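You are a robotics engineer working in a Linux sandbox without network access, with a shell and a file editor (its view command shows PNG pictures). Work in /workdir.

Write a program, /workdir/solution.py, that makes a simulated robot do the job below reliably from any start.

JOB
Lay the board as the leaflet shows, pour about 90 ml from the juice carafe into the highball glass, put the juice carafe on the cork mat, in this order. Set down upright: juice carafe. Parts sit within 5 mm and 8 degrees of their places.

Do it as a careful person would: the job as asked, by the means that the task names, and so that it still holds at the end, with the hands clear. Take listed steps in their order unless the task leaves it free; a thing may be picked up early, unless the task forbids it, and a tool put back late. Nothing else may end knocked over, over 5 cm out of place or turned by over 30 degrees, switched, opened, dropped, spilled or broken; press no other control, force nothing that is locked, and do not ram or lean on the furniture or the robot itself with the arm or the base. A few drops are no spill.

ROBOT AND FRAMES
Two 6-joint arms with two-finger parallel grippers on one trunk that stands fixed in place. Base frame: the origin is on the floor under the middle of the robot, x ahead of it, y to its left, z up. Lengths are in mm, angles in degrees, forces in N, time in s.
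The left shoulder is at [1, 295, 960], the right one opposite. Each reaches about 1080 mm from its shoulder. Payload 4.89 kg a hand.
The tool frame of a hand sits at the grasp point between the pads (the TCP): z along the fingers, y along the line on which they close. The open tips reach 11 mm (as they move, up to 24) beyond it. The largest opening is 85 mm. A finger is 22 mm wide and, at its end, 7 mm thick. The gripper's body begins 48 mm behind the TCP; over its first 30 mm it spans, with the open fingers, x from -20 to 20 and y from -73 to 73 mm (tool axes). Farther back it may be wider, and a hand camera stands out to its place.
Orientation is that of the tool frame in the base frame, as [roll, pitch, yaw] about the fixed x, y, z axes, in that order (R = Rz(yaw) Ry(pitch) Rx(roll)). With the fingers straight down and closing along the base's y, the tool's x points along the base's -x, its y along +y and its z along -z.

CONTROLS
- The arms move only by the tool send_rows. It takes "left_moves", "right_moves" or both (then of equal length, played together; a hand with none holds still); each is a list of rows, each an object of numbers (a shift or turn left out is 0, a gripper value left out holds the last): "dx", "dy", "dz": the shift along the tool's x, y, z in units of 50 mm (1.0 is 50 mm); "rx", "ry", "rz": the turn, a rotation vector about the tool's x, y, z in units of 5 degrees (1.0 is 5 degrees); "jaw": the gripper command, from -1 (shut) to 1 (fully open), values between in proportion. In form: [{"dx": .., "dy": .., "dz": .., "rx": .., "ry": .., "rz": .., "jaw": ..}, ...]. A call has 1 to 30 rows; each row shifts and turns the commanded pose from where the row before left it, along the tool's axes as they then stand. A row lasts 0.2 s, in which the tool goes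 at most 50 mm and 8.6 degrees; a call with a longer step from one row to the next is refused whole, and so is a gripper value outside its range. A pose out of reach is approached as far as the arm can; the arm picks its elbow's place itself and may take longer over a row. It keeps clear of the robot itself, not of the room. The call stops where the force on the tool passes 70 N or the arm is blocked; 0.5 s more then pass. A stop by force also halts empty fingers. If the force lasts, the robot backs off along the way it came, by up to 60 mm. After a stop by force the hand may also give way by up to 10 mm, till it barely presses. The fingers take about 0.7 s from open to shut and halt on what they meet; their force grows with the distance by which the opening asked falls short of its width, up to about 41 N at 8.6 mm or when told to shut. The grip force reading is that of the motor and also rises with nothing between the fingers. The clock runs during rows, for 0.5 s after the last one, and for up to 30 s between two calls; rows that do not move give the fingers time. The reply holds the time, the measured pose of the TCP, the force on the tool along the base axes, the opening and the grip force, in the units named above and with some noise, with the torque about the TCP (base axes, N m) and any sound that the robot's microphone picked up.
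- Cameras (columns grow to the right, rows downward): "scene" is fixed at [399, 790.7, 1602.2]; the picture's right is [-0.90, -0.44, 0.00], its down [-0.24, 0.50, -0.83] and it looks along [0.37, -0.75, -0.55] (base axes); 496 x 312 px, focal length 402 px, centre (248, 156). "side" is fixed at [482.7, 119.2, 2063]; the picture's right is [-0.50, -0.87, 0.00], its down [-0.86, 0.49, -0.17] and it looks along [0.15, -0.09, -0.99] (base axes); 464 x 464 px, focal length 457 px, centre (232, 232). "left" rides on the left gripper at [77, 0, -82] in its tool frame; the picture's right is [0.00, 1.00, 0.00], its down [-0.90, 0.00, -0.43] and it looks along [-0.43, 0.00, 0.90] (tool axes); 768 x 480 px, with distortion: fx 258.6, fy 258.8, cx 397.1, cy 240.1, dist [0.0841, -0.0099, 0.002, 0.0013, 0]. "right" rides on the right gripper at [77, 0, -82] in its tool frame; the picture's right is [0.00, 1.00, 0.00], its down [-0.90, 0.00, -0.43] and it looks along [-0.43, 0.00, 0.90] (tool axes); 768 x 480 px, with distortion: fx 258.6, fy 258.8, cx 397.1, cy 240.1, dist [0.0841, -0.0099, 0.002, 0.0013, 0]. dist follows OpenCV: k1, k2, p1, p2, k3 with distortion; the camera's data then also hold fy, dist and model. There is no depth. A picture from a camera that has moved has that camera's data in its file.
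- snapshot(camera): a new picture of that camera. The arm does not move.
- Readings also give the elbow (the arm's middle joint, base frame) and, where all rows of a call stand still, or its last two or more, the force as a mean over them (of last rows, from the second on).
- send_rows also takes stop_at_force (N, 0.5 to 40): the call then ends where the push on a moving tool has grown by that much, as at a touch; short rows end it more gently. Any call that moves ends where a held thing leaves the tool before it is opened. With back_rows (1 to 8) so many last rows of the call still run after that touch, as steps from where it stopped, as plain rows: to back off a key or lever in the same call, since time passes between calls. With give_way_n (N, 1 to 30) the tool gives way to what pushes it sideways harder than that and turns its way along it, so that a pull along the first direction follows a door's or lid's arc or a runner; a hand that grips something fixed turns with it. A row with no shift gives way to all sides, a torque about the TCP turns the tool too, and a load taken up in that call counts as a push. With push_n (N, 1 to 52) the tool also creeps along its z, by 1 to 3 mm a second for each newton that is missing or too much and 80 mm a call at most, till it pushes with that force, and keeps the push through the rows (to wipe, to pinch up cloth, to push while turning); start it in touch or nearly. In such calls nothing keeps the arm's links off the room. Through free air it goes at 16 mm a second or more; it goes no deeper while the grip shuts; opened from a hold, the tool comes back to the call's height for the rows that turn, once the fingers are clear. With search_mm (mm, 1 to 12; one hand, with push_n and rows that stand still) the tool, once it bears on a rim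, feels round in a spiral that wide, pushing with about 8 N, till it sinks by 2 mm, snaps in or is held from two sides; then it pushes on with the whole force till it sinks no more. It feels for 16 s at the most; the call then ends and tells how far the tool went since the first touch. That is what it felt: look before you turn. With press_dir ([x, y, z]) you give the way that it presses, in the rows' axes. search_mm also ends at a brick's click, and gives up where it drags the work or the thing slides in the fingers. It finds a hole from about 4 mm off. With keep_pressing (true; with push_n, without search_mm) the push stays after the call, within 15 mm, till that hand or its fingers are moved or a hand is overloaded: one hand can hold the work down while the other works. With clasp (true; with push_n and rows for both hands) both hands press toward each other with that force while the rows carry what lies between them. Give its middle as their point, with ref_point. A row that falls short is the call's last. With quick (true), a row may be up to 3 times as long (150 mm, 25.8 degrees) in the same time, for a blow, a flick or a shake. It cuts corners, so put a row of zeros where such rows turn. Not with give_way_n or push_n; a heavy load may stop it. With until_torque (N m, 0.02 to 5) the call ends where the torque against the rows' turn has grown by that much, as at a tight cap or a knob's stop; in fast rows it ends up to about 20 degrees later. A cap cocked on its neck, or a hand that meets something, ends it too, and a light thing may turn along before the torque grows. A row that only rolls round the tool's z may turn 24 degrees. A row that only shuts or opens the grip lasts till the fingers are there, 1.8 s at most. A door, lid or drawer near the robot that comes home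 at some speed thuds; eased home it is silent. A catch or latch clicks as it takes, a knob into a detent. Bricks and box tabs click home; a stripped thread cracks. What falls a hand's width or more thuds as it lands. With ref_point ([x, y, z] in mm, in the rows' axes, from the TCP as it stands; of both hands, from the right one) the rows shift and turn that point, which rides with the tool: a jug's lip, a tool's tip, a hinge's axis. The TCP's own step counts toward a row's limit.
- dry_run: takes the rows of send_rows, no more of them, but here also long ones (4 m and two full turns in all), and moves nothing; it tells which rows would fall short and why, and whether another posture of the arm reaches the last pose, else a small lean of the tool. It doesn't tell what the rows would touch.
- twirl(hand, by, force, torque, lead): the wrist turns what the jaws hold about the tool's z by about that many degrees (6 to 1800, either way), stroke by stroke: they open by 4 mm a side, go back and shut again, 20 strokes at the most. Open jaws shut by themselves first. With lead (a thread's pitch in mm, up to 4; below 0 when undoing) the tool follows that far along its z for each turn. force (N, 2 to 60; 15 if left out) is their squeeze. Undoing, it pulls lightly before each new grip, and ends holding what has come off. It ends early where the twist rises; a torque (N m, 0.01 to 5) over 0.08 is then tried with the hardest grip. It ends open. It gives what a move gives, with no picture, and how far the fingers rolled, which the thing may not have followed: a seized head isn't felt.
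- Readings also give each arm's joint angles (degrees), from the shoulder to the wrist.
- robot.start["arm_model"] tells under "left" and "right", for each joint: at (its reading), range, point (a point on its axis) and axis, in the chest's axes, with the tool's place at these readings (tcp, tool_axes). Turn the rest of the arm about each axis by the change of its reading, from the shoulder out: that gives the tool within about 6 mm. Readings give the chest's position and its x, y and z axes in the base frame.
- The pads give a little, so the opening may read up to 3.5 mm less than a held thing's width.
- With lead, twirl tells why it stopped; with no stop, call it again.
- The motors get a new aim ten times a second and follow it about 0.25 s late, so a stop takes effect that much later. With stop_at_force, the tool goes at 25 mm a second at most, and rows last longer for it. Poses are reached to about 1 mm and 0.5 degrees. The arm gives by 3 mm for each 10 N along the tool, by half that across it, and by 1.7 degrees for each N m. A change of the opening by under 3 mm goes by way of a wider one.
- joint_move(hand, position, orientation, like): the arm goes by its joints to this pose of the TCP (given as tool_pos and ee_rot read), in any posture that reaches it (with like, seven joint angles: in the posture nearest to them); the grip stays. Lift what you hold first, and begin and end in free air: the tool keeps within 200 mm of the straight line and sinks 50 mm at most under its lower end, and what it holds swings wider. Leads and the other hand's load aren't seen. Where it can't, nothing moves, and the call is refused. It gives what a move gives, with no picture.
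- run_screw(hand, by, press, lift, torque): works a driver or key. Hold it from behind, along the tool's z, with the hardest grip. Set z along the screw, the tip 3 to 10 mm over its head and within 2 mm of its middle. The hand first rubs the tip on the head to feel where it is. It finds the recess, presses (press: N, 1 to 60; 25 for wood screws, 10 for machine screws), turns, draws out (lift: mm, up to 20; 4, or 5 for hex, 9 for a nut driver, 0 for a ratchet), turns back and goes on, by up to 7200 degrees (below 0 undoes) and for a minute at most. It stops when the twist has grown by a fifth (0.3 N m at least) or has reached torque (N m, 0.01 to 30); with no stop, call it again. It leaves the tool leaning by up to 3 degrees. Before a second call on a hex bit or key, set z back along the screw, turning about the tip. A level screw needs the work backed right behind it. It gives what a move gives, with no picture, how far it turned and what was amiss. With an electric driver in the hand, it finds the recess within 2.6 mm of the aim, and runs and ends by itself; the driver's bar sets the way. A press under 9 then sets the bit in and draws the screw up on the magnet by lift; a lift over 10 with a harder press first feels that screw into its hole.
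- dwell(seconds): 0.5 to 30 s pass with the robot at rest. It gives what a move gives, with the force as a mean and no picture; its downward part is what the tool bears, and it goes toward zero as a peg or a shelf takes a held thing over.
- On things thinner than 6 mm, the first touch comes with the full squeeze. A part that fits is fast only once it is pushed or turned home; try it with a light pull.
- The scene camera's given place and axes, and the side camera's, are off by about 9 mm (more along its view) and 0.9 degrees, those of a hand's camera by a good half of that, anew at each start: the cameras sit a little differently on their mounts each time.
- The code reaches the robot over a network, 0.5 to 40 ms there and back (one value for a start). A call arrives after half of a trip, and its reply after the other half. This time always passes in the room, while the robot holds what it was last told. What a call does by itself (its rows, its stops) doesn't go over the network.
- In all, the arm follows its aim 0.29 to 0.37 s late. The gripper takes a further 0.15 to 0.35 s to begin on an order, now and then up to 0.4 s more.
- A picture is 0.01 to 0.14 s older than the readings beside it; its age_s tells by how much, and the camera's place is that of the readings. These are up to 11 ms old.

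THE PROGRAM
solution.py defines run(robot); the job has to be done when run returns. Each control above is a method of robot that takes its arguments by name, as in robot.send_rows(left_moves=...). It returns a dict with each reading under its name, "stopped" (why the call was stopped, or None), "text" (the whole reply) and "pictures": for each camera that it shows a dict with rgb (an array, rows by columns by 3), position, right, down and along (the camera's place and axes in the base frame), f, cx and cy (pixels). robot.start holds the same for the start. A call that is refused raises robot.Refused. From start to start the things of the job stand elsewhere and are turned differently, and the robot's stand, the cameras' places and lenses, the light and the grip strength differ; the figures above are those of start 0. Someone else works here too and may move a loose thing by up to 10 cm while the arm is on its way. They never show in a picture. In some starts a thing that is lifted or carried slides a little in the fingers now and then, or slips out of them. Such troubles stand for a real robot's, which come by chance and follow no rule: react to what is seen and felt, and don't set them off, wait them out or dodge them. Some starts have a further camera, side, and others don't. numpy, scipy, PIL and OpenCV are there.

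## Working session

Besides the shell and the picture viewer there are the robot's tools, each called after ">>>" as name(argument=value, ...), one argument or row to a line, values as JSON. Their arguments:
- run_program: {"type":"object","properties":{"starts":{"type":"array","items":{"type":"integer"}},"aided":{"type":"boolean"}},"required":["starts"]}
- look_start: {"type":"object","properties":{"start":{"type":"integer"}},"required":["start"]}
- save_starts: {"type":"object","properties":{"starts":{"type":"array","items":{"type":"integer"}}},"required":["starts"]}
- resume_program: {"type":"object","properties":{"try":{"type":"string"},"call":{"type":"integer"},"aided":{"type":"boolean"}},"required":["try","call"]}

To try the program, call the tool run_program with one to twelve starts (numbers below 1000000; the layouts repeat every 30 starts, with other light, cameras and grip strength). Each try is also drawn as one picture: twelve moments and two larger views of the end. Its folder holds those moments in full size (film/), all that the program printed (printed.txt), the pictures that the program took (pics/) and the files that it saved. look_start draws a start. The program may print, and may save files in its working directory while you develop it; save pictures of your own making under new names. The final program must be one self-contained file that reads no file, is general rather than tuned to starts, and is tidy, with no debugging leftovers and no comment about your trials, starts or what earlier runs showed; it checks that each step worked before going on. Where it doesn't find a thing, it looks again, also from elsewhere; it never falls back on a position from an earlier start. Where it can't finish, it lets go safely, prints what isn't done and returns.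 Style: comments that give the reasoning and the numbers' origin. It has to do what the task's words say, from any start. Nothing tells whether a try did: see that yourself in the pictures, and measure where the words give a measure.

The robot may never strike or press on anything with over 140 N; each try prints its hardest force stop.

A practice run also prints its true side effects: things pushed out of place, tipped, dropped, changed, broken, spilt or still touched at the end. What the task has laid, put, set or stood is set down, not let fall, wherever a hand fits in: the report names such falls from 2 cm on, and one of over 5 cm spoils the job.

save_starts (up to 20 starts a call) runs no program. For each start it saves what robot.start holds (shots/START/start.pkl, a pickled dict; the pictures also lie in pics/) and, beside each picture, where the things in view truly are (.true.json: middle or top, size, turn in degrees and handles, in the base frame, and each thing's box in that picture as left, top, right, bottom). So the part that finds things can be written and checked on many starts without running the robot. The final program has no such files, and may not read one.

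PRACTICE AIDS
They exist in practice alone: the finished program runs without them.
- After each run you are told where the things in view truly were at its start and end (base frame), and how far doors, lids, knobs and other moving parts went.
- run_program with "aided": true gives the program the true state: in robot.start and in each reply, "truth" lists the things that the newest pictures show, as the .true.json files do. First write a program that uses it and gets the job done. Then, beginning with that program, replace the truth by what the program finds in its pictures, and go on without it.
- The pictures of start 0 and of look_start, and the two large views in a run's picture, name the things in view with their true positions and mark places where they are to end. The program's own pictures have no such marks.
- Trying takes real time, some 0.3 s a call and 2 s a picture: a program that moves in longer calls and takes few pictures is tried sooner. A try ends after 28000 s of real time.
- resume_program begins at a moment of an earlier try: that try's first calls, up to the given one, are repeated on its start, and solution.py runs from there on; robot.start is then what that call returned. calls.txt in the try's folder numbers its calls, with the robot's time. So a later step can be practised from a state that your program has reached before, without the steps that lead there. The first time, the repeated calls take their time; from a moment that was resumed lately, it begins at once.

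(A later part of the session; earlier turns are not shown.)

```bash
cd /workdir; cat dev/parts/4*
```

```text
# ---------------------------------------------------------------- finding things in pictures
# A thing is known by its marks: (feature, points in its frame, weight). The feature is a colour,
# or "edge", whose points come in pairs: the ends of short pieces of line.

Sighting = namedtuple("Sighting", "score seen pose")


def line(a, b, piece=6.0):
    points = np.linspace(a, b, max(int(length(np.subtract(a, b)) / piece), 1) + 1)
    return np.stack([points[:-1], points[1:]], 1)


def loop(points):
    return np.stack([points, np.roll(points, -1, 0)], 1)


def sides(size, z, corner=0.0, piece=6.0):
    """The straight parts of a level rectangle with rounded corners."""
    x, y = size[0] / 2, size[1] / 2
    return np.vstack([line((corner - x, k * y, z), (x - corner, k * y, z), piece) for k in (-1, 1)]
                     + [line((k * x, corner - y, z), (k * x, y - corner, z), piece) for k in (-1, 1)])


def patch(half_x, half_y, z, step):
    return level_grid((-half_x, -half_y), (half_x, half_y), z, step).reshape(-1, 3)


def rim(kind, inset):
    points = ring(ROUND[kind][0] - inset, ROUND[kind][1], 60)
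    if kind == "carafe":        # the spout rises from the circle over some 30 degrees a side
        off = np.abs(np.degrees(np.arctan2(points[:, 1], points[:, 0])))
        points[:, :2] *= 1 + np.interp(off, (0, 10, 20, 30, 40), (8.2, 5.9, 2.7, 1, 0))[:, None] / 28
    return loop(points)


def on_leaflet(a, b):
    """A line on the sheet, between points given across it and up its slope."""
    return apply(turn("y", LEAFLET_LEAN), line((0, *a), (0, *b), 14.0))


MARKS = {
    "board": [("edge", sides(BOARD, BOARD[2], 14.0), 1.0),
              ("edge", np.vstack([loop(ring(GLASS_SEAT_R, BOARD[2], 40, GLASS_SEAT)),
                                  loop(ring(RAMEKIN_SEAT_R, BOARD[2], 36, RAMEKIN_SEAT)),
                                  sides(GROOVE_SIZE, BOARD[2]) + (*GROOVE, 0)]), 1.0),
              ("wood", patch(105, 45, BOARD[2], 30), 0.5)],
    "mat": [("edge", sides(MAT, MAT[2], 3.0), 1.0), ("cork", patch(40, 40, MAT[2], 20), 0.7)],
    "glass": [("edge", np.vstack([rim("glass", 0.3), rim("glass", 2.3)]), 1.0),
              ("juice", ring(9, 24, 8), 0.3), ("juice", ring(9, 85, 8), -0.2)],
    "carafe": [("edge", np.vstack([rim("carafe", 0.3), rim("carafe", 2.3)]), 1.0),
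               ("juice", ring(16, 85, 8), 0.3)],
    "tumbler": [("edge", rim("tumbler", 0.3), 1.0)],
    "ramekin": [("edge", rim("ramekin", 3.3), 1.0), ("china", ring(24.7, 34, 24), 0.3),
                ("almond", ring(8, 22, 12), 0.5)],
    "cup": [("edge", np.vstack([rim("cup", 0.2), rim("cup", 2.6)]), 1.0), ("steel", ring(20, 40, 16), 0.1)],
    "pan": [("edge", sides(np.subtract(PAN, 3), PAN[2], 12.0), 1.0),
            ("wood", patch(60, 60, PAN[2], 30), -0.5)],
    "straw": [("edge", sides((STRAW_LENGTH, 2 * STRAW_R), 0.0)[:-2], 1.0),
              ("copper", patch(88, 0, 0.0, 4), 0.6)],
    "rest": [("edge", sides(REST, 4.0), 1.0), ("wood", patch(54, 9, 6.0, 6), 1.0)],
    "leaflet": [("edge", on_leaflet((-205, 0), (205, 0)), 1.0),
                ("edge", on_leaflet((-200, 143), (200, 143)), 1.0),
                ("wood", on_leaflet((-190, 64), (-110, 64))[:, 0], 1.0),
                ("edge", np.vstack([on_leaflet((y, 10), (y, 200)) for y in (-210, -101, 0, 101, 210)]), 2.0)],
    # These two look different from each side; their marks here serve only to come upon them.
    "wedge": [("peel", ring(5, 20, 6), 1.0), ("juice", ring(5, 20, 6), 0.7)],
    "cube": [("streaks", patch(12, 12, 17.0, 3), 1.0), ("streaks", ring(30, 17.0), -1.5)],
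}
SYMMETRY = {"board": 360, "mat": 90, "pan": 90, "straw": 180, "rest": 180, "leaflet": 360,
            "carafe": 360, "wedge": 360, "cube": 90}       # the others look alike at any turn
WALLS = {"glass": (29.7,), "carafe": (28.1, 25.8), "ramekin": (25.9,)}      # radii that show as lines
SEE_THROUGH = {"cube": 200.0}     # things this far behind the ice would be taken for its lines


def cube_marks(eye):
    """Through each face show the cube's far edges, drawn nearer by refraction (index 1.5).

    A line that runs on past the cube, as the counter's seam does, counts against it."""
    half, lines, onward = CUBE / 2, [], []
    for axis, sign in product(range(3), (-1, 1)):
        normal, first, second = sign * np.roll(np.eye(3), -axis, 0)
        middle = half * (UP + normal)
        ray = (middle - eye) / length(middle - eye)
        facing = -ray @ normal
        if facing > 0.12:
            first, second = [way if way @ ray > 0 else -way for way in (first, second)]
            u, v = [half - 1 - 21 * (ray @ way) / np.sqrt(1.25 + facing ** 2) for way in (first, second)]
            corner = middle + u * first + v * second
            for way, off in ((second, v), (first, u)):
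                lines.append(line(corner, corner - (10 + off) * way, 2.0))
                onward += [line(corner + (20 * end - off) * way, corner + (32 * end - off) * way, 3.0)
                           for end in (-1, 1)]
    lines, onward = np.vstack(lines), np.vstack(onward)
    return [("edge", lines, 1.0), ("streaks", lines.mean(1), 1.0), ("streaks", onward.mean(1), -2.0)]


def wedge_marks(eye):
    """The wedge's outline as seen from the eye, with fruit inside it and none outside."""
    points = SURFACE["wedge"]
    ray = (points.mean(0) - eye) / length(points.mean(0) - eye)
    first = np.cross(ray, (0.36, 0.48, 0.8))
    flat = (points - eye) @ np.c_[first, np.cross(ray, first)] / ((points - eye) @ ray)[:, None]
    hull = points[cv2.convexHull(np.float32(flat), returnPoints=False).ravel()]
    lines = np.vstack([line(a, b, 3.0) for a, b in loop(hull)])
    outward = np.cross(lines[:, 1] - lines[:, 0], ray)
    outward *= 2.0 / length(outward)[:, None]
    return [("edge", lines, 1.0), ("fruit", lines.mean(1) - outward, 1.0),
            ("fruit", lines.mean(1) + outward, -1.0)]


def straw_marks(eye):
    """The straw's outline faces the eye; seen aslant, its round ends reach beyond its axis."""
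    arc, ends = np.linspace(-36, 36, 5), []
    for x in (-STRAW_LENGTH / 2, STRAW_LENGTH / 2):
        across = STRAW_R * np.c_[sin(arc), cos(arc) * np.sign(1 - eye[0] / x)]
        ends.append(loop(np.c_[x + 0 * arc, across])[:-1])
    facing = turn("x", np.degrees(np.arctan2(-eye[1], eye[2])))
    return [(feature, apply(facing, points), weight)
            for feature, points, weight in (*MARKS["straw"], ("edge", np.vstack(ends), 0.4))]


def marks_of(kind, eye):
    """The marks as they show from an eye, which is given in the thing's frame."""
    by_side = {"cube": cube_marks, "wedge": wedge_marks, "straw": straw_marks}
    return by_side[kind](eye) if kind in by_side else MARKS[kind]


def marks_in_hand(kind, eye):
    """The holding hand sees a vessel's rim too much aslant to go by, so walls and foot count too."""
    if kind not in WALLS:
        return marks_of(kind, eye)
    facing, walls = turn("z", np.angle(eye @ (1, 1j, 0), True)), []
    for radius, side in product(WALLS[kind], (-1, 1)):      # where the line of sight grazes them
        x = radius ** 2 / max(length(eye[:2]), radius)
        walls.append(line(8 * UP, 0.7 * ROUND[kind][1] * UP) + (x, side * np.sqrt(radius ** 2 - x ** 2), 0))
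    # The carafe's foot shows two lines, the glass's and the juice's; one alone could be either.
    feet = [loop(ring(WALLS[kind][0], z)) for z in ((2.7, 8.7) if kind == "carafe" else (3.5,))]
    return [("edge", np.vstack([rim(kind, 0.3), rim(kind, 3.2 if kind == "ramekin" else 2.3)]), 1.0),
            ("edge", apply(facing, np.vstack(walls)), 0.5),
            *[("edge", apply(facing, foot[foot[:, :, 0].min(1) > x]), 0.5) for foot in feet]]


def sample_blurred(image, pixels, sigma):
    low = np.clip(pixels.reshape(-1, 2).min(0) - 3 * sigma, 0, np.subtract(image.shape[1::-1], 2)).astype(int)
    high = np.maximum(pixels.reshape(-1, 2).max(0) + 3 * sigma, low).astype(int) + 2
    part = np.float32(image[low[1]:high[1], low[0]:high[0]])
    return sample(blur(part, sigma) if sigma > 0.4 else part, pixels - low)


def about(point, vector):
    return shift(*point) @ spin(vector) @ shift(*-point)


def on_level(kind):
    """The moves of a thing that stays level; a unit of each shifts its outline by about 1 mm."""
    turning = 57.3 / length(SURFACE[kind][:, :2]).max() * {"carafe": 3}.get(kind, kind in SYMMETRY)
    return lambda pose, by: shift(*by[:2]) @ about(pose[:3, 3], by[2] * turning * UP) @ pose


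def in_fingers(kind, tool, pivot):
    """The moves of a thing between the pads, as far as the hand's camera can tell them.

    Each may slide along its axis. The tipped carafe also swings about the fingertips, and the
    ramekin may sit off the pads' middle."""
    def moved(pose, by):
        held_at, closing, up = apply(pose, pivot), tool[:3, 1], pose[:3, 2]
        slide = by[0] * up + 0.5 * by[1] * (kind == "ramekin") * np.cross(up, closing)
        return shift(*slide) @ about(held_at - 10 * up, 0.7 * by[1] * (kind == "carafe") * closing) @ pose
    return moved


def agreement(kind, pose, views, others, moved, marked, offsets, softness):
    """How well the marks show (about 1 at best) for each offset from the pose, and how much
    of the thing the best view sees."""
    nudged = [moved(pose, unit) for unit in np.eye(3)]
    sums, counts, seen = {}, {}, 0.0
    for view in views:
        distance = length(view.eye() - apply(pose, SURFACE[kind].mean(0)))
        sigma = softness * view.camera.focal[0] / distance
        marks = marked(kind, apply(np.linalg.inv(pose), view.eye()))
        middles = [points.mean(1) if feature == "edge" else points for feature, points, _ in marks]
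        shown = view.shows(apply(pose, np.vstack(middles)), others, SEE_THROUGH.get(kind, 0.0))
        shown = np.split(shown, np.cumsum([len(points) for points in middles]))
        seen = max(seen, shown[0].mean())
        for k, (feature, points, _) in enumerate(marks):
            if not shown[k].any():
                continue
            here, *there = view.pixels(np.array([apply(p, middles[k][shown[k]]) for p in (pose, *nudged)]))
            pixels = here + np.tensordot(offsets, np.array(there) - here, 1)
            if feature == "edge":
                way = np.diff(view.pixels(apply(pose, points[shown[k]])), axis=1)[:, 0] @ (1, 1j)
                way = (way / np.maximum(abs(way), 1e-6)) ** 2
                values = (sample_blurred(view.edges, pixels, sigma) * np.c_[way.real, way.imag]).sum(2)
            else:
                values = sample_blurred(view.colours[feature], pixels, sigma) / 255
            trust = (300 / distance) ** 2 / len(points)
            sums[k] = sums.get(k, 0) + trust * values.sum(1)
            counts[k] = counts.get(k, 0.25) + trust * shown[k].sum()
    weights = [weight for _, _, weight in marks]
    total = sum((weights[k] * sums[k] / counts[k] for k in sums), np.zeros(len(offsets)))
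    return total / sum(w for w in weights if w > 0), seen


def in_the_way(things, points):
    """What may hide these points of a thing: not the board, if the thing is on it or in it."""
    return [thing for thing in things if thing.kind != "board" or points[..., 2].min() < COUNTER + SEAT - 1]


def fit(kind, pose, views, others=(), steps=(2.0, 0.8, 0.25), moved=None, marked=marks_of):
    """Shift and turn the pose, by ever finer steps, to where the marks agree best."""
    moved = moved or on_level(kind)
    others = in_the_way(others, apply(pose, SURFACE[kind]))
    grid = np.array(list(product(range(-3, 4), repeat=3)), float)
    outline = apply(pose, MARKS[kind][0][1])
    views = [view for view in views if view.at(view.free, outline).any()]
    if not views:
        return Sighting(0.0, 0.0, pose)
    for step in steps:
        scores, seen = agreement(kind, pose, views, others, moved, marked, grid * step, 0.6 * step)
        best = (scores - 1e-4 * length(grid)).argmax()
        pose = moved(pose, grid[best] * step)
    return Sighting(scores[best], seen, pose)


def plan_of(feature, plane, views, others, beyond):
    """A feature as the views together show it on a level plane."""
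    total, count = 0.0, 0.15
    for view in views:
        pixels = np.float32(view.pixels(plane))
        if feature == "edge":
            values = sample(blur(view.edges, 1.2), pixels).view(np.complex64)[..., 0]
            way = np.sqrt(values)
            along_x, along_y = np.gradient(pixels.view(np.complex64)[..., 0])
            way = (way * along_y.conj()).imag - 1j * (way * along_x.conj()).imag
            values = abs(values) * (way / (abs(way) + 1e-9)) ** 2
        else:
            values = sample(blur(view.colours[feature], 1.2), pixels) / 255
        coarse = plane[::2, ::2]
        trust = view.shows(coarse, others, beyond) * np.minimum(350 / length(coarse - view.eye()), 1) ** 2
        trust = cv2.erode(np.kron(trust, np.ones((2, 2)))[:len(plane), :plane.shape[1]], disc(1))
        total, count = total + trust * values, count + trust
    return total / count


def guesses(kind, area, z, views, others, count):
    """The likeliest poses in the area for a thing at height z, by its level marks."""
    marks = [mark for mark in MARKS[kind] if np.ptp(mark[1][..., 2]) < 1]
    size = max(length(points[..., :2]).max() for _, points, _ in marks)
    step = max(3.0, size / 30)
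    plane = level_grid(area.min(0)[:2] - size, area.max(0)[:2] + size, z, step)
    plans = {key: plan_of(key[0], plane + key[1] * UP, views, in_the_way(others, plane),
                          SEE_THROUGH.get(kind, 0.0))
             for key in {(feature, points.flat[2]) for feature, points, _ in marks}}
    half = int(size / step) + 2
    best, best_yaw = np.full(plane.shape[:2], -np.inf), np.zeros(plane.shape[:2])
    for yaw in np.arange(0, SYMMETRY.get(kind, 1) if marks[0][0] == "edge" else 1, 110 * step / size):
        score = 0.0
        for feature, points, weight in marks:
            flat = apply(turn("z", yaw), points) @ (1, 1j, 0)
            values = np.ones(len(flat))
            if feature == "edge":
                flat, values = flat.mean(1), np.exp(2j * np.angle(flat[:, 1] - flat[:, 0]))
            stencil = np.zeros((2 * half + 1,) * 2, complex)
            cells = np.round([flat.real / step, flat.imag / step]).astype(int) + half
            np.add.at(stencil, tuple(cells), values * weight / len(values))
            for part in (np.real, np.imag) if feature == "edge" else (np.real,):
                score = score + cv2.filter2D(np.float32(part(plans[feature, points.flat[2]])), -1,
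                                             np.float32(part(stencil)), borderType=cv2.BORDER_CONSTANT)
        best_yaw[score > best] = yaw
        best = np.maximum(best, score)
    outline = ConvexHull(area[:, :2]).equations
    best[(plane[..., :2] @ outline[:, :2].T + outline[:, 2]).max(2) > 10] = -np.inf
    poses = []
    for _ in range(count):
        cell = np.unravel_index(best.argmax(), best.shape)
        poses.append(placed(*plane[cell], best_yaw[cell]))
        best[length(plane - plane[cell]) < 26] = -np.inf
    return poses


def ground(point, things):
    """The height of whatever a small thing would lie on at this point."""
    for thing in things:
        size, top = {"pan": (PAN, PAN_FLOOR), "board": (BOARD, BOARD[2]),
                     "mat": (MAT, MAT[2])}.get(thing.kind, ((0, 0), 0))
        if np.all(np.abs(apply(np.linalg.inv(thing.pose), point)[:2]) < np.array(size[:2]) / 2):
            return COUNTER + top
    return COUNTER


def on_rim(vessel, yaw):
    """The wedge with its notch on a vessel's rim, on the side given by yaw."""
    radius, height = ROUND[vessel.kind]
    return placed(*vessel.pose[:3, 3], yaw) @ shift(radius - 1.5, 0, height - NOTCH)


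def ways_to_lie(kind, guess, things):
    """The poses that a guess stands for: what its level marks cannot tell apart."""
    x, y, _ = spot = guess[:3, 3]
    levels = {ground(spot + aside, things) for aside in ring(20, 0, 8)}     # near an edge, either one
    if kind == "cube":
        return [placed(x, y, z, yaw) for z in levels for yaw in (0, 30, 60)]
    if kind == "wedge":
        return ([placed(x, y, z, yaw) @ resting(kind, turn("x", -roll) @ shift(z=-20)) for z in levels
                 for roll in (0, WEDGE_LYING, WEDGE_UPTURNED) for yaw in range(0, 360 if roll else 180, 30)]
                + [on_rim(thing, np.angle((spot - thing.pose[:3, 3]) @ (1, 1j, 0), True))
                   for thing in things if thing.kind in ("cup", "glass") and apart(guess, thing.pose) < 50])
    z = ground(spot, things)
    if kind == "straw":
        return [placed(x, y, height, yaw_of(guess)) for height in (z + STRAW_R, COUNTER + STRAW_ON_REST)]
    if kind in ("glass", "ramekin", "carafe"):
        return [placed(x, y, height, yaw_of(guess)) for height in {z, min(z, COUNTER + SEAT)}]
    return [guess, guess @ turn("z", 180)] if kind == "board" else [guess]


def best_first(sightings):
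    return sorted(sightings, key=lambda sighting: -sighting.score)


def find(kind, area, views, others):
    """The best sightings of a kind of thing in the area, the best first."""
    # On the counter, on the board or the rest, and for the wedge also up on the glass.
    heights = {"straw": (STRAW_R, STRAW_ON_REST), "glass": (0, SEAT + 3), "ramekin": (0, SEAT + 3),
               "wedge": (0, BOARD[2], SEAT + ROUND["glass"][1] - NOTCH)}.get(kind, (0,))
    count = {"cube": 16, "wedge": 2, "cup": 6, "rest": 6}.get(kind, 3)
    coarse = (4.0, 2.0) if kind == "wedge" else (2.5,)     # what shows of the peel may be far off its middle
    sightings = []
    for guess in [g for z in heights for g in guesses(kind, area, COUNTER + z, views, others, count)]:
        rough = best_first(fit(kind, pose, views, others, coarse) for pose in ways_to_lie(kind, guess, others))
        sightings += best_first(fit(kind, s.pose, views, others) for s in rough[:1 + len(rough) // 3][:6])[:1]
    if kind in ("cup", "rest", "cube"):     # the edges of the board and the pan look much like these
        sightings = [s for s in sightings if abs(ground(s.pose[:3, 3], others) - s.pose[2, 3]) < 1]
    if kind in ("cube", *ROUND):    # neither stands inside a vessel
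        sightings = [s for s in sightings if all(apart(s.pose, thing.pose) > ROUND[thing.kind][0] + 10
                                                 for thing in others if thing.kind in ROUND)]

    def weight(sighting):       # a few marks agree by chance more easily than all of them
        if kind == "cube" and sum(fit(kind, sighting.pose, [view], others, (0.1,)).score > 0.17
                                  for view in views) < 2:
            return 0.35         # in one picture alone, any dark line can pass for ice
        return min(sighting.seen + 0.4, 1.0)
    return best_first(s._replace(score=s.score * weight(s)) for s in sightings)


def juice_level(carafe, view):
    """Height of the juice in the upright carafe: where its far wall stops being red all across.

    Returns None if it does not do so sharply."""
    heights = np.arange(15.0, 125.0, 0.25)
    away = np.angle((carafe[:3, 3] - view.eye()) @ (1, 1j, 0), True)
    wall = apply(placed(*carafe[:3, 3], away - 60), ring(CARAFE_BORE, 0.0, 120)[:41])
    crimson = view.tones[1] - view.tones[2]         # wood, cork and peel are as yellow as they are red
    red = np.percentile(view.at(crimson, wall + heights[:, None, None] * UP), 20, axis=1)
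    # A reflection on the surface is passed over, since there is red again beyond it.
    red = np.maximum.accumulate(np.clip(red, 0, 0.6)[::-1])[::-1]
    level = np.argmax(red < red[0] / 2)
    return heights[level] if level > 8 and red[level - 8] - red[level:][:9].min() > 0.12 else None
```

```bash
cd /workdir; cat dev/parts/5* dev/parts/6*
```

```text
# ---------------------------------------------------------------- moving

QUICK, STEADY, GENTLE = (46.0, 8.0), (26.0, 7.0), (12.0, 3.0)      # mm and degrees to a row
STILL = {"dx": 0.0}


def blend(a, b, parts, upright=False, swing=None):
    """Poses at these parts of the way from a to b, turning about the vertical by swing.

    With upright the tool's lean turns along, so that what it holds is never tipped."""
    (lean_a, yaw_a), (lean_b, yaw_b) = lean_and_yaw(a), lean_and_yaw(b)
    swing = wrapped(yaw_b - yaw_a) if swing is None else swing
    along = 1j * np.radians(swing) * upright
    poses = []
    for part in parts:
        lean = ((1 - part) * complex(*lean_a) * np.exp(part * along)
                + part * complex(*lean_b) * np.exp((part - 1) * along))
        poses.append(shift(*(1 - part) * a[:3, 3] + part * b[:3, 3])
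                     @ leaning((lean.real, lean.imag), yaw_a + part * swing))
    return poses


def steps_between(a, b, pace):
    way = between(a, b)
    return max(length(way[:3, 3]) / pace[0], length(turn_of(way)) / pace[1])


def eased(a, b, pace, upright=False):
    """One pose a row from a to b, starting and ending slowly."""
    steps = steps_between(a, b, pace)
    count = int(np.ceil(steps + min(steps, 2.0)))
    speed = np.minimum(np.minimum(np.arange(count), np.arange(count)[::-1]) + 1, 3)
    return blend(a, b, np.cumsum(speed) / max(speed.sum(), 1), upright)


def other(hand):
    return HANDS[hand == "left"]


class Arms:
    """Moves the hands, and keeps the latest readings and the poses last commanded."""

    def __init__(self, robot):
        self.robot, self.read = robot, robot.start
        self.aim = {hand: self.pose(hand) for hand in HANDS}
        self.base = {hand: np.add(robot.start["chest position"],
                                  robot.start["arm_model"][hand]["point"][0]) for hand in HANDS}

    def pose(self, hand):
        pose = shift(*self.read[hand + "_tool_pos"])
        pose[:3, :3] = Rotation.from_euler("xyz", self.read[hand + "_ee_rot"], True).as_matrix()
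        return pose

    def opening(self, hand):
        return self.read[hand + "_width"]

    def send(self, hand, rows, **options):
        self.read = self.robot.send_rows(**{hand + "_moves": rows}, **options)
        if self.read["stopped"]:
            self.aim[hand] = self.pose(hand)
        return self.read["stopped"]

    def follow(self, hand, poses, **options):
        """Go through the poses, one a row. Returns why the arm stopped early, if it did."""
        rows = []
        for pose in poses:
            # A step that is too long for a row is split.
            count = max(int(np.ceil(steps_between(self.aim[hand], pose, (49.5, 8.5)))), 1)
            for part in blend(self.aim[hand], pose, np.arange(1, count + 1) / count):
                step = between(self.aim[hand], part)
                rows.append(dict(zip(("dx", "dy", "dz", "rx", "ry", "rz"),
                                     np.r_[step[:3, 3] / 50, turn_of(step) / 5].tolist())))
                self.aim[hand] = part
        for first in range(0, len(rows), 30):
            if self.send(hand, rows[first:first + 30], **options):
                return self.read["stopped"]
        # Rows are relative, so the aim is drawn toward the reading lest small errors add up.
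        short = steps_between(self.pose(hand), self.aim[hand], (10.0, 4.0)) > 1
        self.aim[hand] = blend(self.aim[hand], self.pose(hand), [1.0 if short else 0.45])[0]
        return "it fell short" if short else None

    def move(self, hand, stations, pace=QUICK, upright=False):
        """Go straight from one station to the next."""
        legs = [eased(a, b, pace, upright) for a, b in zip([self.aim[hand], *stations], stations)]
        while legs:
            poses = legs.pop(0)
            while legs and len(poses) + len(legs[0]) <= 30:     # a call ends at a station
                poses += legs.pop(0)
            why = self.follow(hand, poses)
            if why:
                raise Failed(f"the {hand} arm stopped on its way: {why}")

    def feel(self, hand, pose, force=3.0, step=1.5):
        """Go slowly toward a pose until something is touched. Returns whether it was."""
        count = int(np.ceil(steps_between(self.aim[hand], pose, (step, 1.0))))
        poses = blend(self.aim[hand], pose, np.arange(1, count + 1) / count)
        return bool(self.follow(hand, poses, stop_at_force=force))

    def rest(self, hand, rows=2):
        self.send(hand, [STILL] * rows)

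    def jaws(self, hand, opening):
        if abs(self.opening(hand) - opening) > 1:
            self.send(hand, [{"jaw": float(2 * opening / WIDE_OPEN - 1)}])
        return self.opening(hand)


class Room:
    """What stands where, and how the arms get past it."""

    def __init__(self, arms):
        self.arms, self.things = arms, []
        self.held = dict.fromkeys(HANDS)
        self.bare = None        # points of the counter, and the room on bare marble round each
        self.joint_low = {hand: JOINT_LOW.copy() for hand in HANDS}

    def mind_edge(self, normal, distance):
        """The shoulders hang lower than the counter, so they may not swing within 8 mm of its edge."""
        radius, inward = SHOULDER_CORNER
        for hand, base in self.arms.base.items():
            gap = distance - base @ normal - 8.0
            if 0 < gap < radius:
                outward = np.arctan2(np.sign(base[1]) * normal[1], normal[0]) - np.arccos(gap / radius)
                self.joint_low[hand][0] = -np.degrees(outward) - inward

    def all(self, kind):
        return [thing for thing in self.things if thing.kind == kind]

    def the(self, kind):
        if not self.all(kind):
            raise Failed(f"the {kind} was not found")
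        return self.all(kind)[0]

    def besides(self, thing):
        """The other things that stand about."""
        return [each for each in self.things if each is not thing and each.in_hand is None]

    def balls(self, hand, poses, opening, load=None):
        on_tool = hand_balls(round(opening))
        if load:
            points = apply(load.in_hand, SURFACE[load.kind])
            on_tool = np.vstack([on_tool, np.c_[points, np.zeros(len(points))]])
        return np.concatenate([carried(poses, on_tool), solve_arm(self.arms.base[hand], poses)[1]], 1)

    def crowding(self, hand, poses, opening, load=None, near=(), things=None):
        """How tight each pose is: 0 in the open, infinite out of reach or in contact.

        The fingers and the load may touch the things named in near, and the counter."""
        poses = np.reshape(poses, (-1, 4, 4))
        joints = solve_arm(self.arms.base[hand], poses)[0]
        slack = np.minimum(joints - self.joint_low[hand], JOINT_HIGH - joints)
        cost = np.where(slack.min(1) > 0, 0.5 * (np.maximum(1 - slack / 18, 0) ** 2).sum(1), np.inf)
        reached = np.flatnonzero(slack.min(1) > 0)
        balls = self.balls(hand, poses[reached], opening, load)
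        centres, radii = balls[..., :3], balls[..., 3]
        bulky = radii > 0

        def penalty(gaps, wished):
            tight = np.maximum(1 - gaps / wished, 0).max(1, initial=0)
            return np.where(gaps.min(1, initial=np.inf) > 1.5, 2 * tight ** 2, np.inf)

        cost[reached] += penalty(np.where(bulky, centres[..., 2] - radii - COUNTER, np.inf), 14.0)
        for thing in self.things if things is None else things:
            if thing.in_hand is None:
                surface = thing.surface()
                close = np.all((centres > surface.min(0) - 85) & (centres < surface.max(0) + 85), -1)
                close &= bulky | (thing not in near)
                gaps = np.full(close.shape, np.inf)
                gaps[close] = thing.distance(centres[close]) - radii[close]
                cost[reached] += penalty(gaps, 10.0 if thing in near else 12.0 + radii / 4)
        return cost

    def gap_between_arms(self, hand, poses, opening=WIDE_OPEN, other_pose=None, other_opening=WIDE_OPEN):
        other_pose = self.arms.aim[other(hand)] if other_pose is None else other_pose
        theirs = self.balls(other(hand), other_pose[None], other_opening)[0]
        theirs = theirs[theirs[:, 3] > 0]
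        ours = self.balls(hand, np.reshape(poses, (-1, 4, 4)), opening)
        ours = ours[:, ours[0, :, 3] > 0, None]
        return (length(ours[..., :3] - theirs[:, :3]) - ours[..., 3] - theirs[:, 3]).min((1, 2))

    def route(self, hand, start, goal, opening, load=None, things=None, alone=False):
        """Stations of the shortest way that keeps its distance, or None.

        A way may rise, draw back toward the shoulder, step aside, or turn the long way round.
        A load stays level, and an open vessel rather goes round things than over them."""
        upright, vessel = bool(load), bool(load) and load.kind in ROUND
        swing = wrapped(lean_and_yaw(goal)[1] - lean_and_yaw(start)[1])
        across = np.cross(UP, goal[:3, 3] - start[:3, 3]) / max(apart(start, goal), 1.0)

        def drawn_up(pose, rise, back):
            inward = (self.arms.base[hand] - pose[:3, 3])[:2]
            top = pose[2, 3] if rise is None else max(start[2, 3], goal[2, 3]) + rise
            return shift(*back * inward / length(inward), top - pose[2, 3]) @ pose

        def detour(rise, back, aside, extra_turn):
            climb = 0.0 if rise is None else 0.05 + rise / (150.0 if vessel else 500.0)
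            return climb + back / 600.0 + abs(aside) / 500.0 + 0.2 * extra_turn

        best, least = None, np.inf
        for way in sorted(product((None, 0, 40, 85, 120, 160), (0, 50, 110), (0, -70, 70, -150, 150), (0, 1)),
                          key=lambda way: detour(*way)):
            if detour(*way) >= least:
                break
            rise, back, aside, extra_turn = way
            stations = [start, drawn_up(start, rise, back), drawn_up(goal, rise, back), goal]
            if aside or extra_turn:
                long_way = swing - 360 * extra_turn * np.sign(swing)
                middle = blend(*stations[1:3], [0.5], upright, long_way)[0]
                stations.insert(2, shift(*aside * across) @ middle)
            if not in_range(solve_arm(self.arms.base[hand], np.array(stations[1:]))[0]).all():
                continue
            poses = np.array([pose for a, b in zip(stations, stations[1:])
                              for pose in eased(a, b, (20.0, 9.0), upright)[1:]] + [goal])
            joints = solve_arm(self.arms.base[hand], poses)[0]
            if in_range(joints).all() and (alone or self.gap_between_arms(hand, poses).min() > 20):
                cost = detour(*way) + self.crowding(hand, poses, opening, load, (), things).sum()
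                if cost < least:
                    best, least = stations[1:], cost
        return best

    def go(self, hand, goal):
        arms, load = self.arms, self.held[hand]
        if self.crowding(hand, arms.aim[hand], arms.opening(hand), load)[0] == np.inf:
            arms.feel(hand, raised(arms.aim[hand], 50), 8.0, 4.0)       # out of a tight spot first
        stations = self.route(hand, arms.aim[hand], goal, arms.opening(hand), load)
        if stations is None:
            raise Failed(f"the {hand} arm finds no free way")
        arms.move(hand, stations, STEADY if load else QUICK, upright=bool(load))

    def park(self, hand):
        """Take the hand back before its own shoulder, high over the counter's edge."""
        base = self.arms.base[hand]
        goal = shift(base[0] + 300, base[1] * 1.1, COUNTER + 330) @ DOWN
        if steps_between(self.arms.aim[hand], goal, QUICK) > 0.5:
            self.go(hand, goal)


# ---------------------------------------------------------------- looking

# Yaw of the tool, its lean away from the camera's side, and its height over the counter. Turns,
# leans and heights must all differ to pin down a camera; the lowest clears the carafe by 75 mm.
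SURVEY = ((0, 12, 300), (80, -10, 260), (160, 0, 235), (30, 20, 235), (-70, 10, 280), (0, 0, 260))

# The least score that counts as a sighting, in the order of search: what is found hides what
# stands behind it from the searches that follow. Bare marble and look-alikes score less.
LEAST_SCORE = {"leaflet": 0.4, "carafe": 0.42, "glass": 0.37, "tumbler": 0.3, "board": 0.5, "pan": 0.35,
               "mat": 0.55, "ramekin": 0.48, "cup": 0.22, "wedge": 0.34, "straw": 0.36, "rest": 0.45,
               "cube": 0.18}
# The same for one close picture of a thing at the place where it should be.
CLOSE_SCORE = {"carafe": 0.22, "glass": 0.25, "board": 0.34, "mat": 0.5, "ramekin": 0.5, "cup": 0.35,
               "wedge": 0.46, "straw": 0.46, "cube": 0.16}
BYSTANDERS = ("leaflet", "tumbler", "pan", "cup", "rest")       # the job can do without these


def surroundings(thing):
    """Points of the counter around a thing, out to beyond the 100 mm that it may be moved."""
    return np.vstack([ring(radius, COUNTER, 12, thing.pose[:2, 3]) for radius in (50, 130)])


class Eyes:
    """Takes the pictures and keeps the room's things up to date."""

    def __init__(self, room):
        self.room, self.arms = room, room.arms
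        pictures = self.arms.read["pictures"]
        self.cameras = {name: Camera(picture, self.arms.pose(name) if name in HANDS else None)
                        for name, picture in pictures.items()}
        self.calibrated, self.expected = False, {"cube": CUBES}
        views = [View(self.cameras[name], pictures[name]) for name in pictures]
        area = work_area(views)
        room.mind_edge(*front_edge(views, area.mean(0)))
        self.area = area[np.min([length(area - base) for base in self.arms.base.values()], 0) < REACH]

    def snap(self, hand):
        """A picture from the hand, once it has come to rest."""
        self.arms.rest(hand, 1)
        picture = self.arms.robot.snapshot(camera=hand)["pictures"][hand]
        return View(self.cameras[hand], picture, self.arms.pose(hand), self.arms.opening(hand),
                    self.room.held[hand])

    def sight(self, hand, poses, points):
        """How well each point would show from each pose of the hand: 0 if not, 1 from 300 mm."""
        camera, load = self.cameras[hand], self.room.held[hand]
        eyes = poses @ camera.on_tool @ camera.mount()
        away = points - eyes[:, None, :3, 3]
        free = cv2.erode(camera.past_fingers(self.arms.opening(hand)), disc(12))
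        shown = sample(free, camera.pixels(away @ eyes[:, :3, :3]))
        if load:
            shown *= [~Thing(load.kind, pose @ load.in_hand).hides(points, eye[:3, 3])
                      for pose, eye in zip(poses, eyes)]
        return shown * np.minimum(300 * -away[..., 2] / length(away) ** 2, 1.0) ** 2

    def sweep(self, area, turned=0.0):
        """Pictures that together show all of the area several times."""
        views, unseen = [], np.exp(-(length(area - area.mean(0)) / 450) ** 2)   # most in the middle
        spots = level_grid(area.min(0)[:2] - 100, area.max(0)[:2] + 100, COUNTER, 50.0).reshape(-1, 3)
        for hand in HANDS:
            self.room.park(other(hand))
            self.arms.jaws(hand, WIDE_OPEN)
            # Each arm sees to its own side, and stays short of the leaflet's top edge.
            ours, theirs = [length(area - self.arms.base[h]) for h in (hand, other(hand))]
            share = np.clip(1 + (theirs - ours) / 300, 0.1, 1.0)
            near = spots[(length(spots - self.arms.base[hand]) < 760) & (spots[:, 0] > 250)]
            for yaw, lean, height in SURVEY:
                attitude = turn("z", turned + yaw * (1 if hand == "left" else -1)) @ leaning((lean, 0), 0)
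                poses = np.array([shift(*spot + height * UP) @ attitude for spot in near])
                poses = poses[(self.room.crowding(hand, poses, WIDE_OPEN) < 0.2)
                              & (self.room.gap_between_arms(hand, poses) > 80)]
                if len(poses):
                    sights = self.sight(hand, poses, area)
                    best = (sights @ (unseen * share)).argmax()
                    unseen *= 1 - 0.9 * sights[best]
                    self.room.go(hand, poses[best])
                    views.append(self.snap(hand))
        return views

    def missing(self):
        return [kind for kind in LEAST_SCORE if len(self.room.all(kind)) < self.expected.get(kind, 1)]

    def take_stock(self, area, views):
        """Forget what the views plainly show to be gone from the area, and find what is missing."""
        for thing in self.room.besides(None):
            if length(area[:, :2] - thing.pose[:2, 3]).min() < 50:
                close = [view for view in views if length(view.eye() - thing.pose[:3, 3]) < 400]
                sighting = fit(thing.kind, thing.pose, close, self.room.besides(thing), (0.8,))
                if sighting.seen > 0.8 and sighting.score < 0.6 * LEAST_SCORE[thing.kind]:
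                    self.room.things.remove(thing)
        for kind in self.missing():
            for sighting in find(kind, area, views, self.room.besides(None)):
                new = all(apart(sighting.pose, twin.pose) > CUBE - 3 for twin in self.room.all(kind))
                if new and sighting.score > LEAST_SCORE[kind] and kind in self.missing():
                    self.room.things.append(Thing(kind, sighting.pose))

    def note_bare_marble(self, views):
        """How far each point of the area is from the counter's edge or anything dark on it."""
        plane = level_grid(self.area.min(0)[:2], self.area.max(0)[:2], COUNTER, 10.0)
        seen, marble = cv2.split(sum(view.at(np.dstack([view.free, view.marble]), plane) for view in views))
        bare = np.pad(np.uint8(blur(marble / (seen + 0.1), 0.8) > 0.5), 1)
        cells = np.round((self.area - plane[0, 0])[:, :2] / 10).astype(int) + 1
        self.room.bare = self.area, 10 * cv2.distanceTransform(bare, cv2.DIST_L2, 5)[tuple(cells.T)]

    def look_for_faint_ice(self, views):
        """Far off or in a lamp's glare ice hardly shows, so its likeliest places get a closer look."""
        hints = find("cube", self.area, views, self.room.besides(None)) if "cube" in self.missing() else []
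        for _ in range(4):
            if hints and "cube" in self.missing():
                with suppress(Failed):
                    self.review(Thing("cube", hints[0].pose))
                hints = [hint for hint in hints if apart(hint.pose, hints[0].pose) > 60]

    def survey(self):
        """Calibrate the hand cameras and find everything; look from more sides if need be."""
        views = []
        for turned in (0.0, 40.0, -40.0):
            views += self.sweep(self.area, turned)
            if not self.calibrated:
                for camera in {view.camera for view in views}:
                    camera.balance([view.rgb for view in views if view.camera is camera])
                self.calibrated = calibrate(views, self.area) < 0.5
            if self.calibrated:
                self.take_stock(self.area, views)
                self.note_bare_marble(views)
                self.look_for_faint_ice(views)
                if not self.missing():
                    break
        self.expected.update({kind: 0 for kind in self.missing() if kind in BYSTANDERS})
        if self.missing():
            raise Lost(f"the {self.missing()[0]} was not found")

    def look_round(self, hand, points, count):
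        """Close pictures of the points, each from a new side."""
        room, load, middle = self.room, self.room.held[hand], points.mean(0)
        on_tool = self.cameras[hand].on_tool
        if load:
            attitudes = [leaning(*lean_and_yaw(self.arms.aim[hand]))]
        else:
            attitudes = [leaning((lean, 0), 0) for lean in (0, 25)]
        spread = length(points - middle).max()
        # The middle of the points on a ray through the picture's free upper half.
        rays = np.array([(0, -0.15, 1), (0, -0.45, 0.9), (-0.6, -0.25, 0.75), (0.6, -0.25, 0.75)])
        ahead = apply(on_tool, np.vstack([(170 + spread) * rays, (250 + spread) * rays]))
        poses = np.array([placed(*middle, yaw) @ attitude @ shift(*-point)
                          for attitude, yaw, point in product(attitudes, range(0, 360, 30), ahead)])
        poses = poses[room.crowding(hand, poses, self.arms.opening(hand), load) < 0.1]
        eyes = (poses @ on_tool)[:, :3, 3]
        worth = self.sight(hand, poses, points).mean(1) if len(poses) else np.zeros(0)
        for thing in room.besides(None):
            if thing.distance(middle) > 35:
                worth *= [1 - thing.hides(points, eye).mean() for eye in eyes]
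        sides = (eyes - middle) / length(eyes - middle)[:, None]
        worth *= np.minimum(length(sides - UP) / 0.4, 1)    # from straight above, heights and ice do not show
        views = []
        while len(views) < count and worth.max(initial=0) > 0.02:
            way = np.array([steps_between(self.arms.aim[hand], pose, QUICK) for pose in poses])
            best = (worth / (30 + way)).argmax()
            if room.route(hand, self.arms.aim[hand], poses[best], self.arms.opening(hand), load):
                room.go(hand, poses[best])
                views.append(self.snap(hand))
                worth *= np.minimum(length(sides - sides[best]) / 0.6, 1)
            worth[best] = 0
        return views

    def sees(self, thing, views):
        """Whether the thing shows where it should be, and nowhere near there clearly better."""
        kind, others = thing.kind, self.room.besides(thing)
        score = fit(kind, thing.pose, views, others, (0.4,)).score
        rivals = [fit(kind, thing.pose, views, others), *find(kind, surroundings(thing), views, others)]
        if score < max(CLOSE_SCORE[kind], best_first(rivals)[0].score - 0.07):
            return False
        # One picture is no better than the many before it, so it corrects the pose only a little.
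        thing.pose = fit(kind, thing.pose, views, others, (0.2,)).pose
        return True

    def review(self, thing, hand=None):
        """Take stock around a thing from three sides, with the nearer hand if none is named."""
        hand = hand or min(HANDS, key=lambda hand: length(self.arms.base[hand] - thing.pose[:3, 3]))
        self.room.park(other(hand))
        area, top = surroundings(thing), thing.surface()[:, 2].max()
        views = self.look_round(hand, area + (top - COUNTER) * UP, 3)
        if not views:
            raise Failed(f"the {hand} camera finds no clear view of the {thing.kind}")
        self.take_stock(area, views)

    def search(self, thing, hand=None):
        """Find a thing anew around where it was."""
        self.room.things.remove(thing)
        self.review(thing, hand)

    def confirm(self, thing, hand, views):
        """Make sure of a thing in the views. A search that has just found it counts for more."""
        trusted, thing.just_found = thing.just_found, False
        if not (self.sees(thing, views) or trusted):
            self.search(thing, hand)
            for found in self.room.all(thing.kind):
                found.just_found = apart(found.pose, thing.pose) < 3
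            raise Failed(f"the {thing.kind} did not show where it had been")

    def sees_load(self, hand, view, pivot):
        """Whether the load shows in the fingers; if so, its pose there is brought up to date."""
        thing, tool = self.room.held[hand], self.arms.pose(hand)
        views, moved = [view.of_load()], in_fingers(thing.kind, tool, pivot)

        def fitted(pose, *steps):
            return fit(thing.kind, pose, views, (), steps, moved, marks_in_hand)

        before, least = tool @ thing.in_hand, 0.22 if thing.kind in WALLS else CLOSE_SCORE[thing.kind]
        slides = (0, -4) if thing.kind == "wedge" else range(0, -30, -5)
        swings = range(-42, 43, 6) if thing.kind == "carafe" else (0,)
        rough = best_first(fitted(moved(before, slip), 1.2) for slip in product(slides, swings))
        best = best_first(fitted(s.pose, 0.6, 0.25) for s in [Sighting(0, 0, before), *rough[:4]])[0]
        if best.score > max(least, fitted(before, 0.05).score + 0.03):
            slip = between(before, best.pose)
            if thing.kind == "carafe" and length(turn_of(slip)) < 2.6:      # within the fit's own error
                slip = shift(z=slip[2, 3])
            thing.in_hand = thing.in_hand @ slip
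        return best.score > least
```

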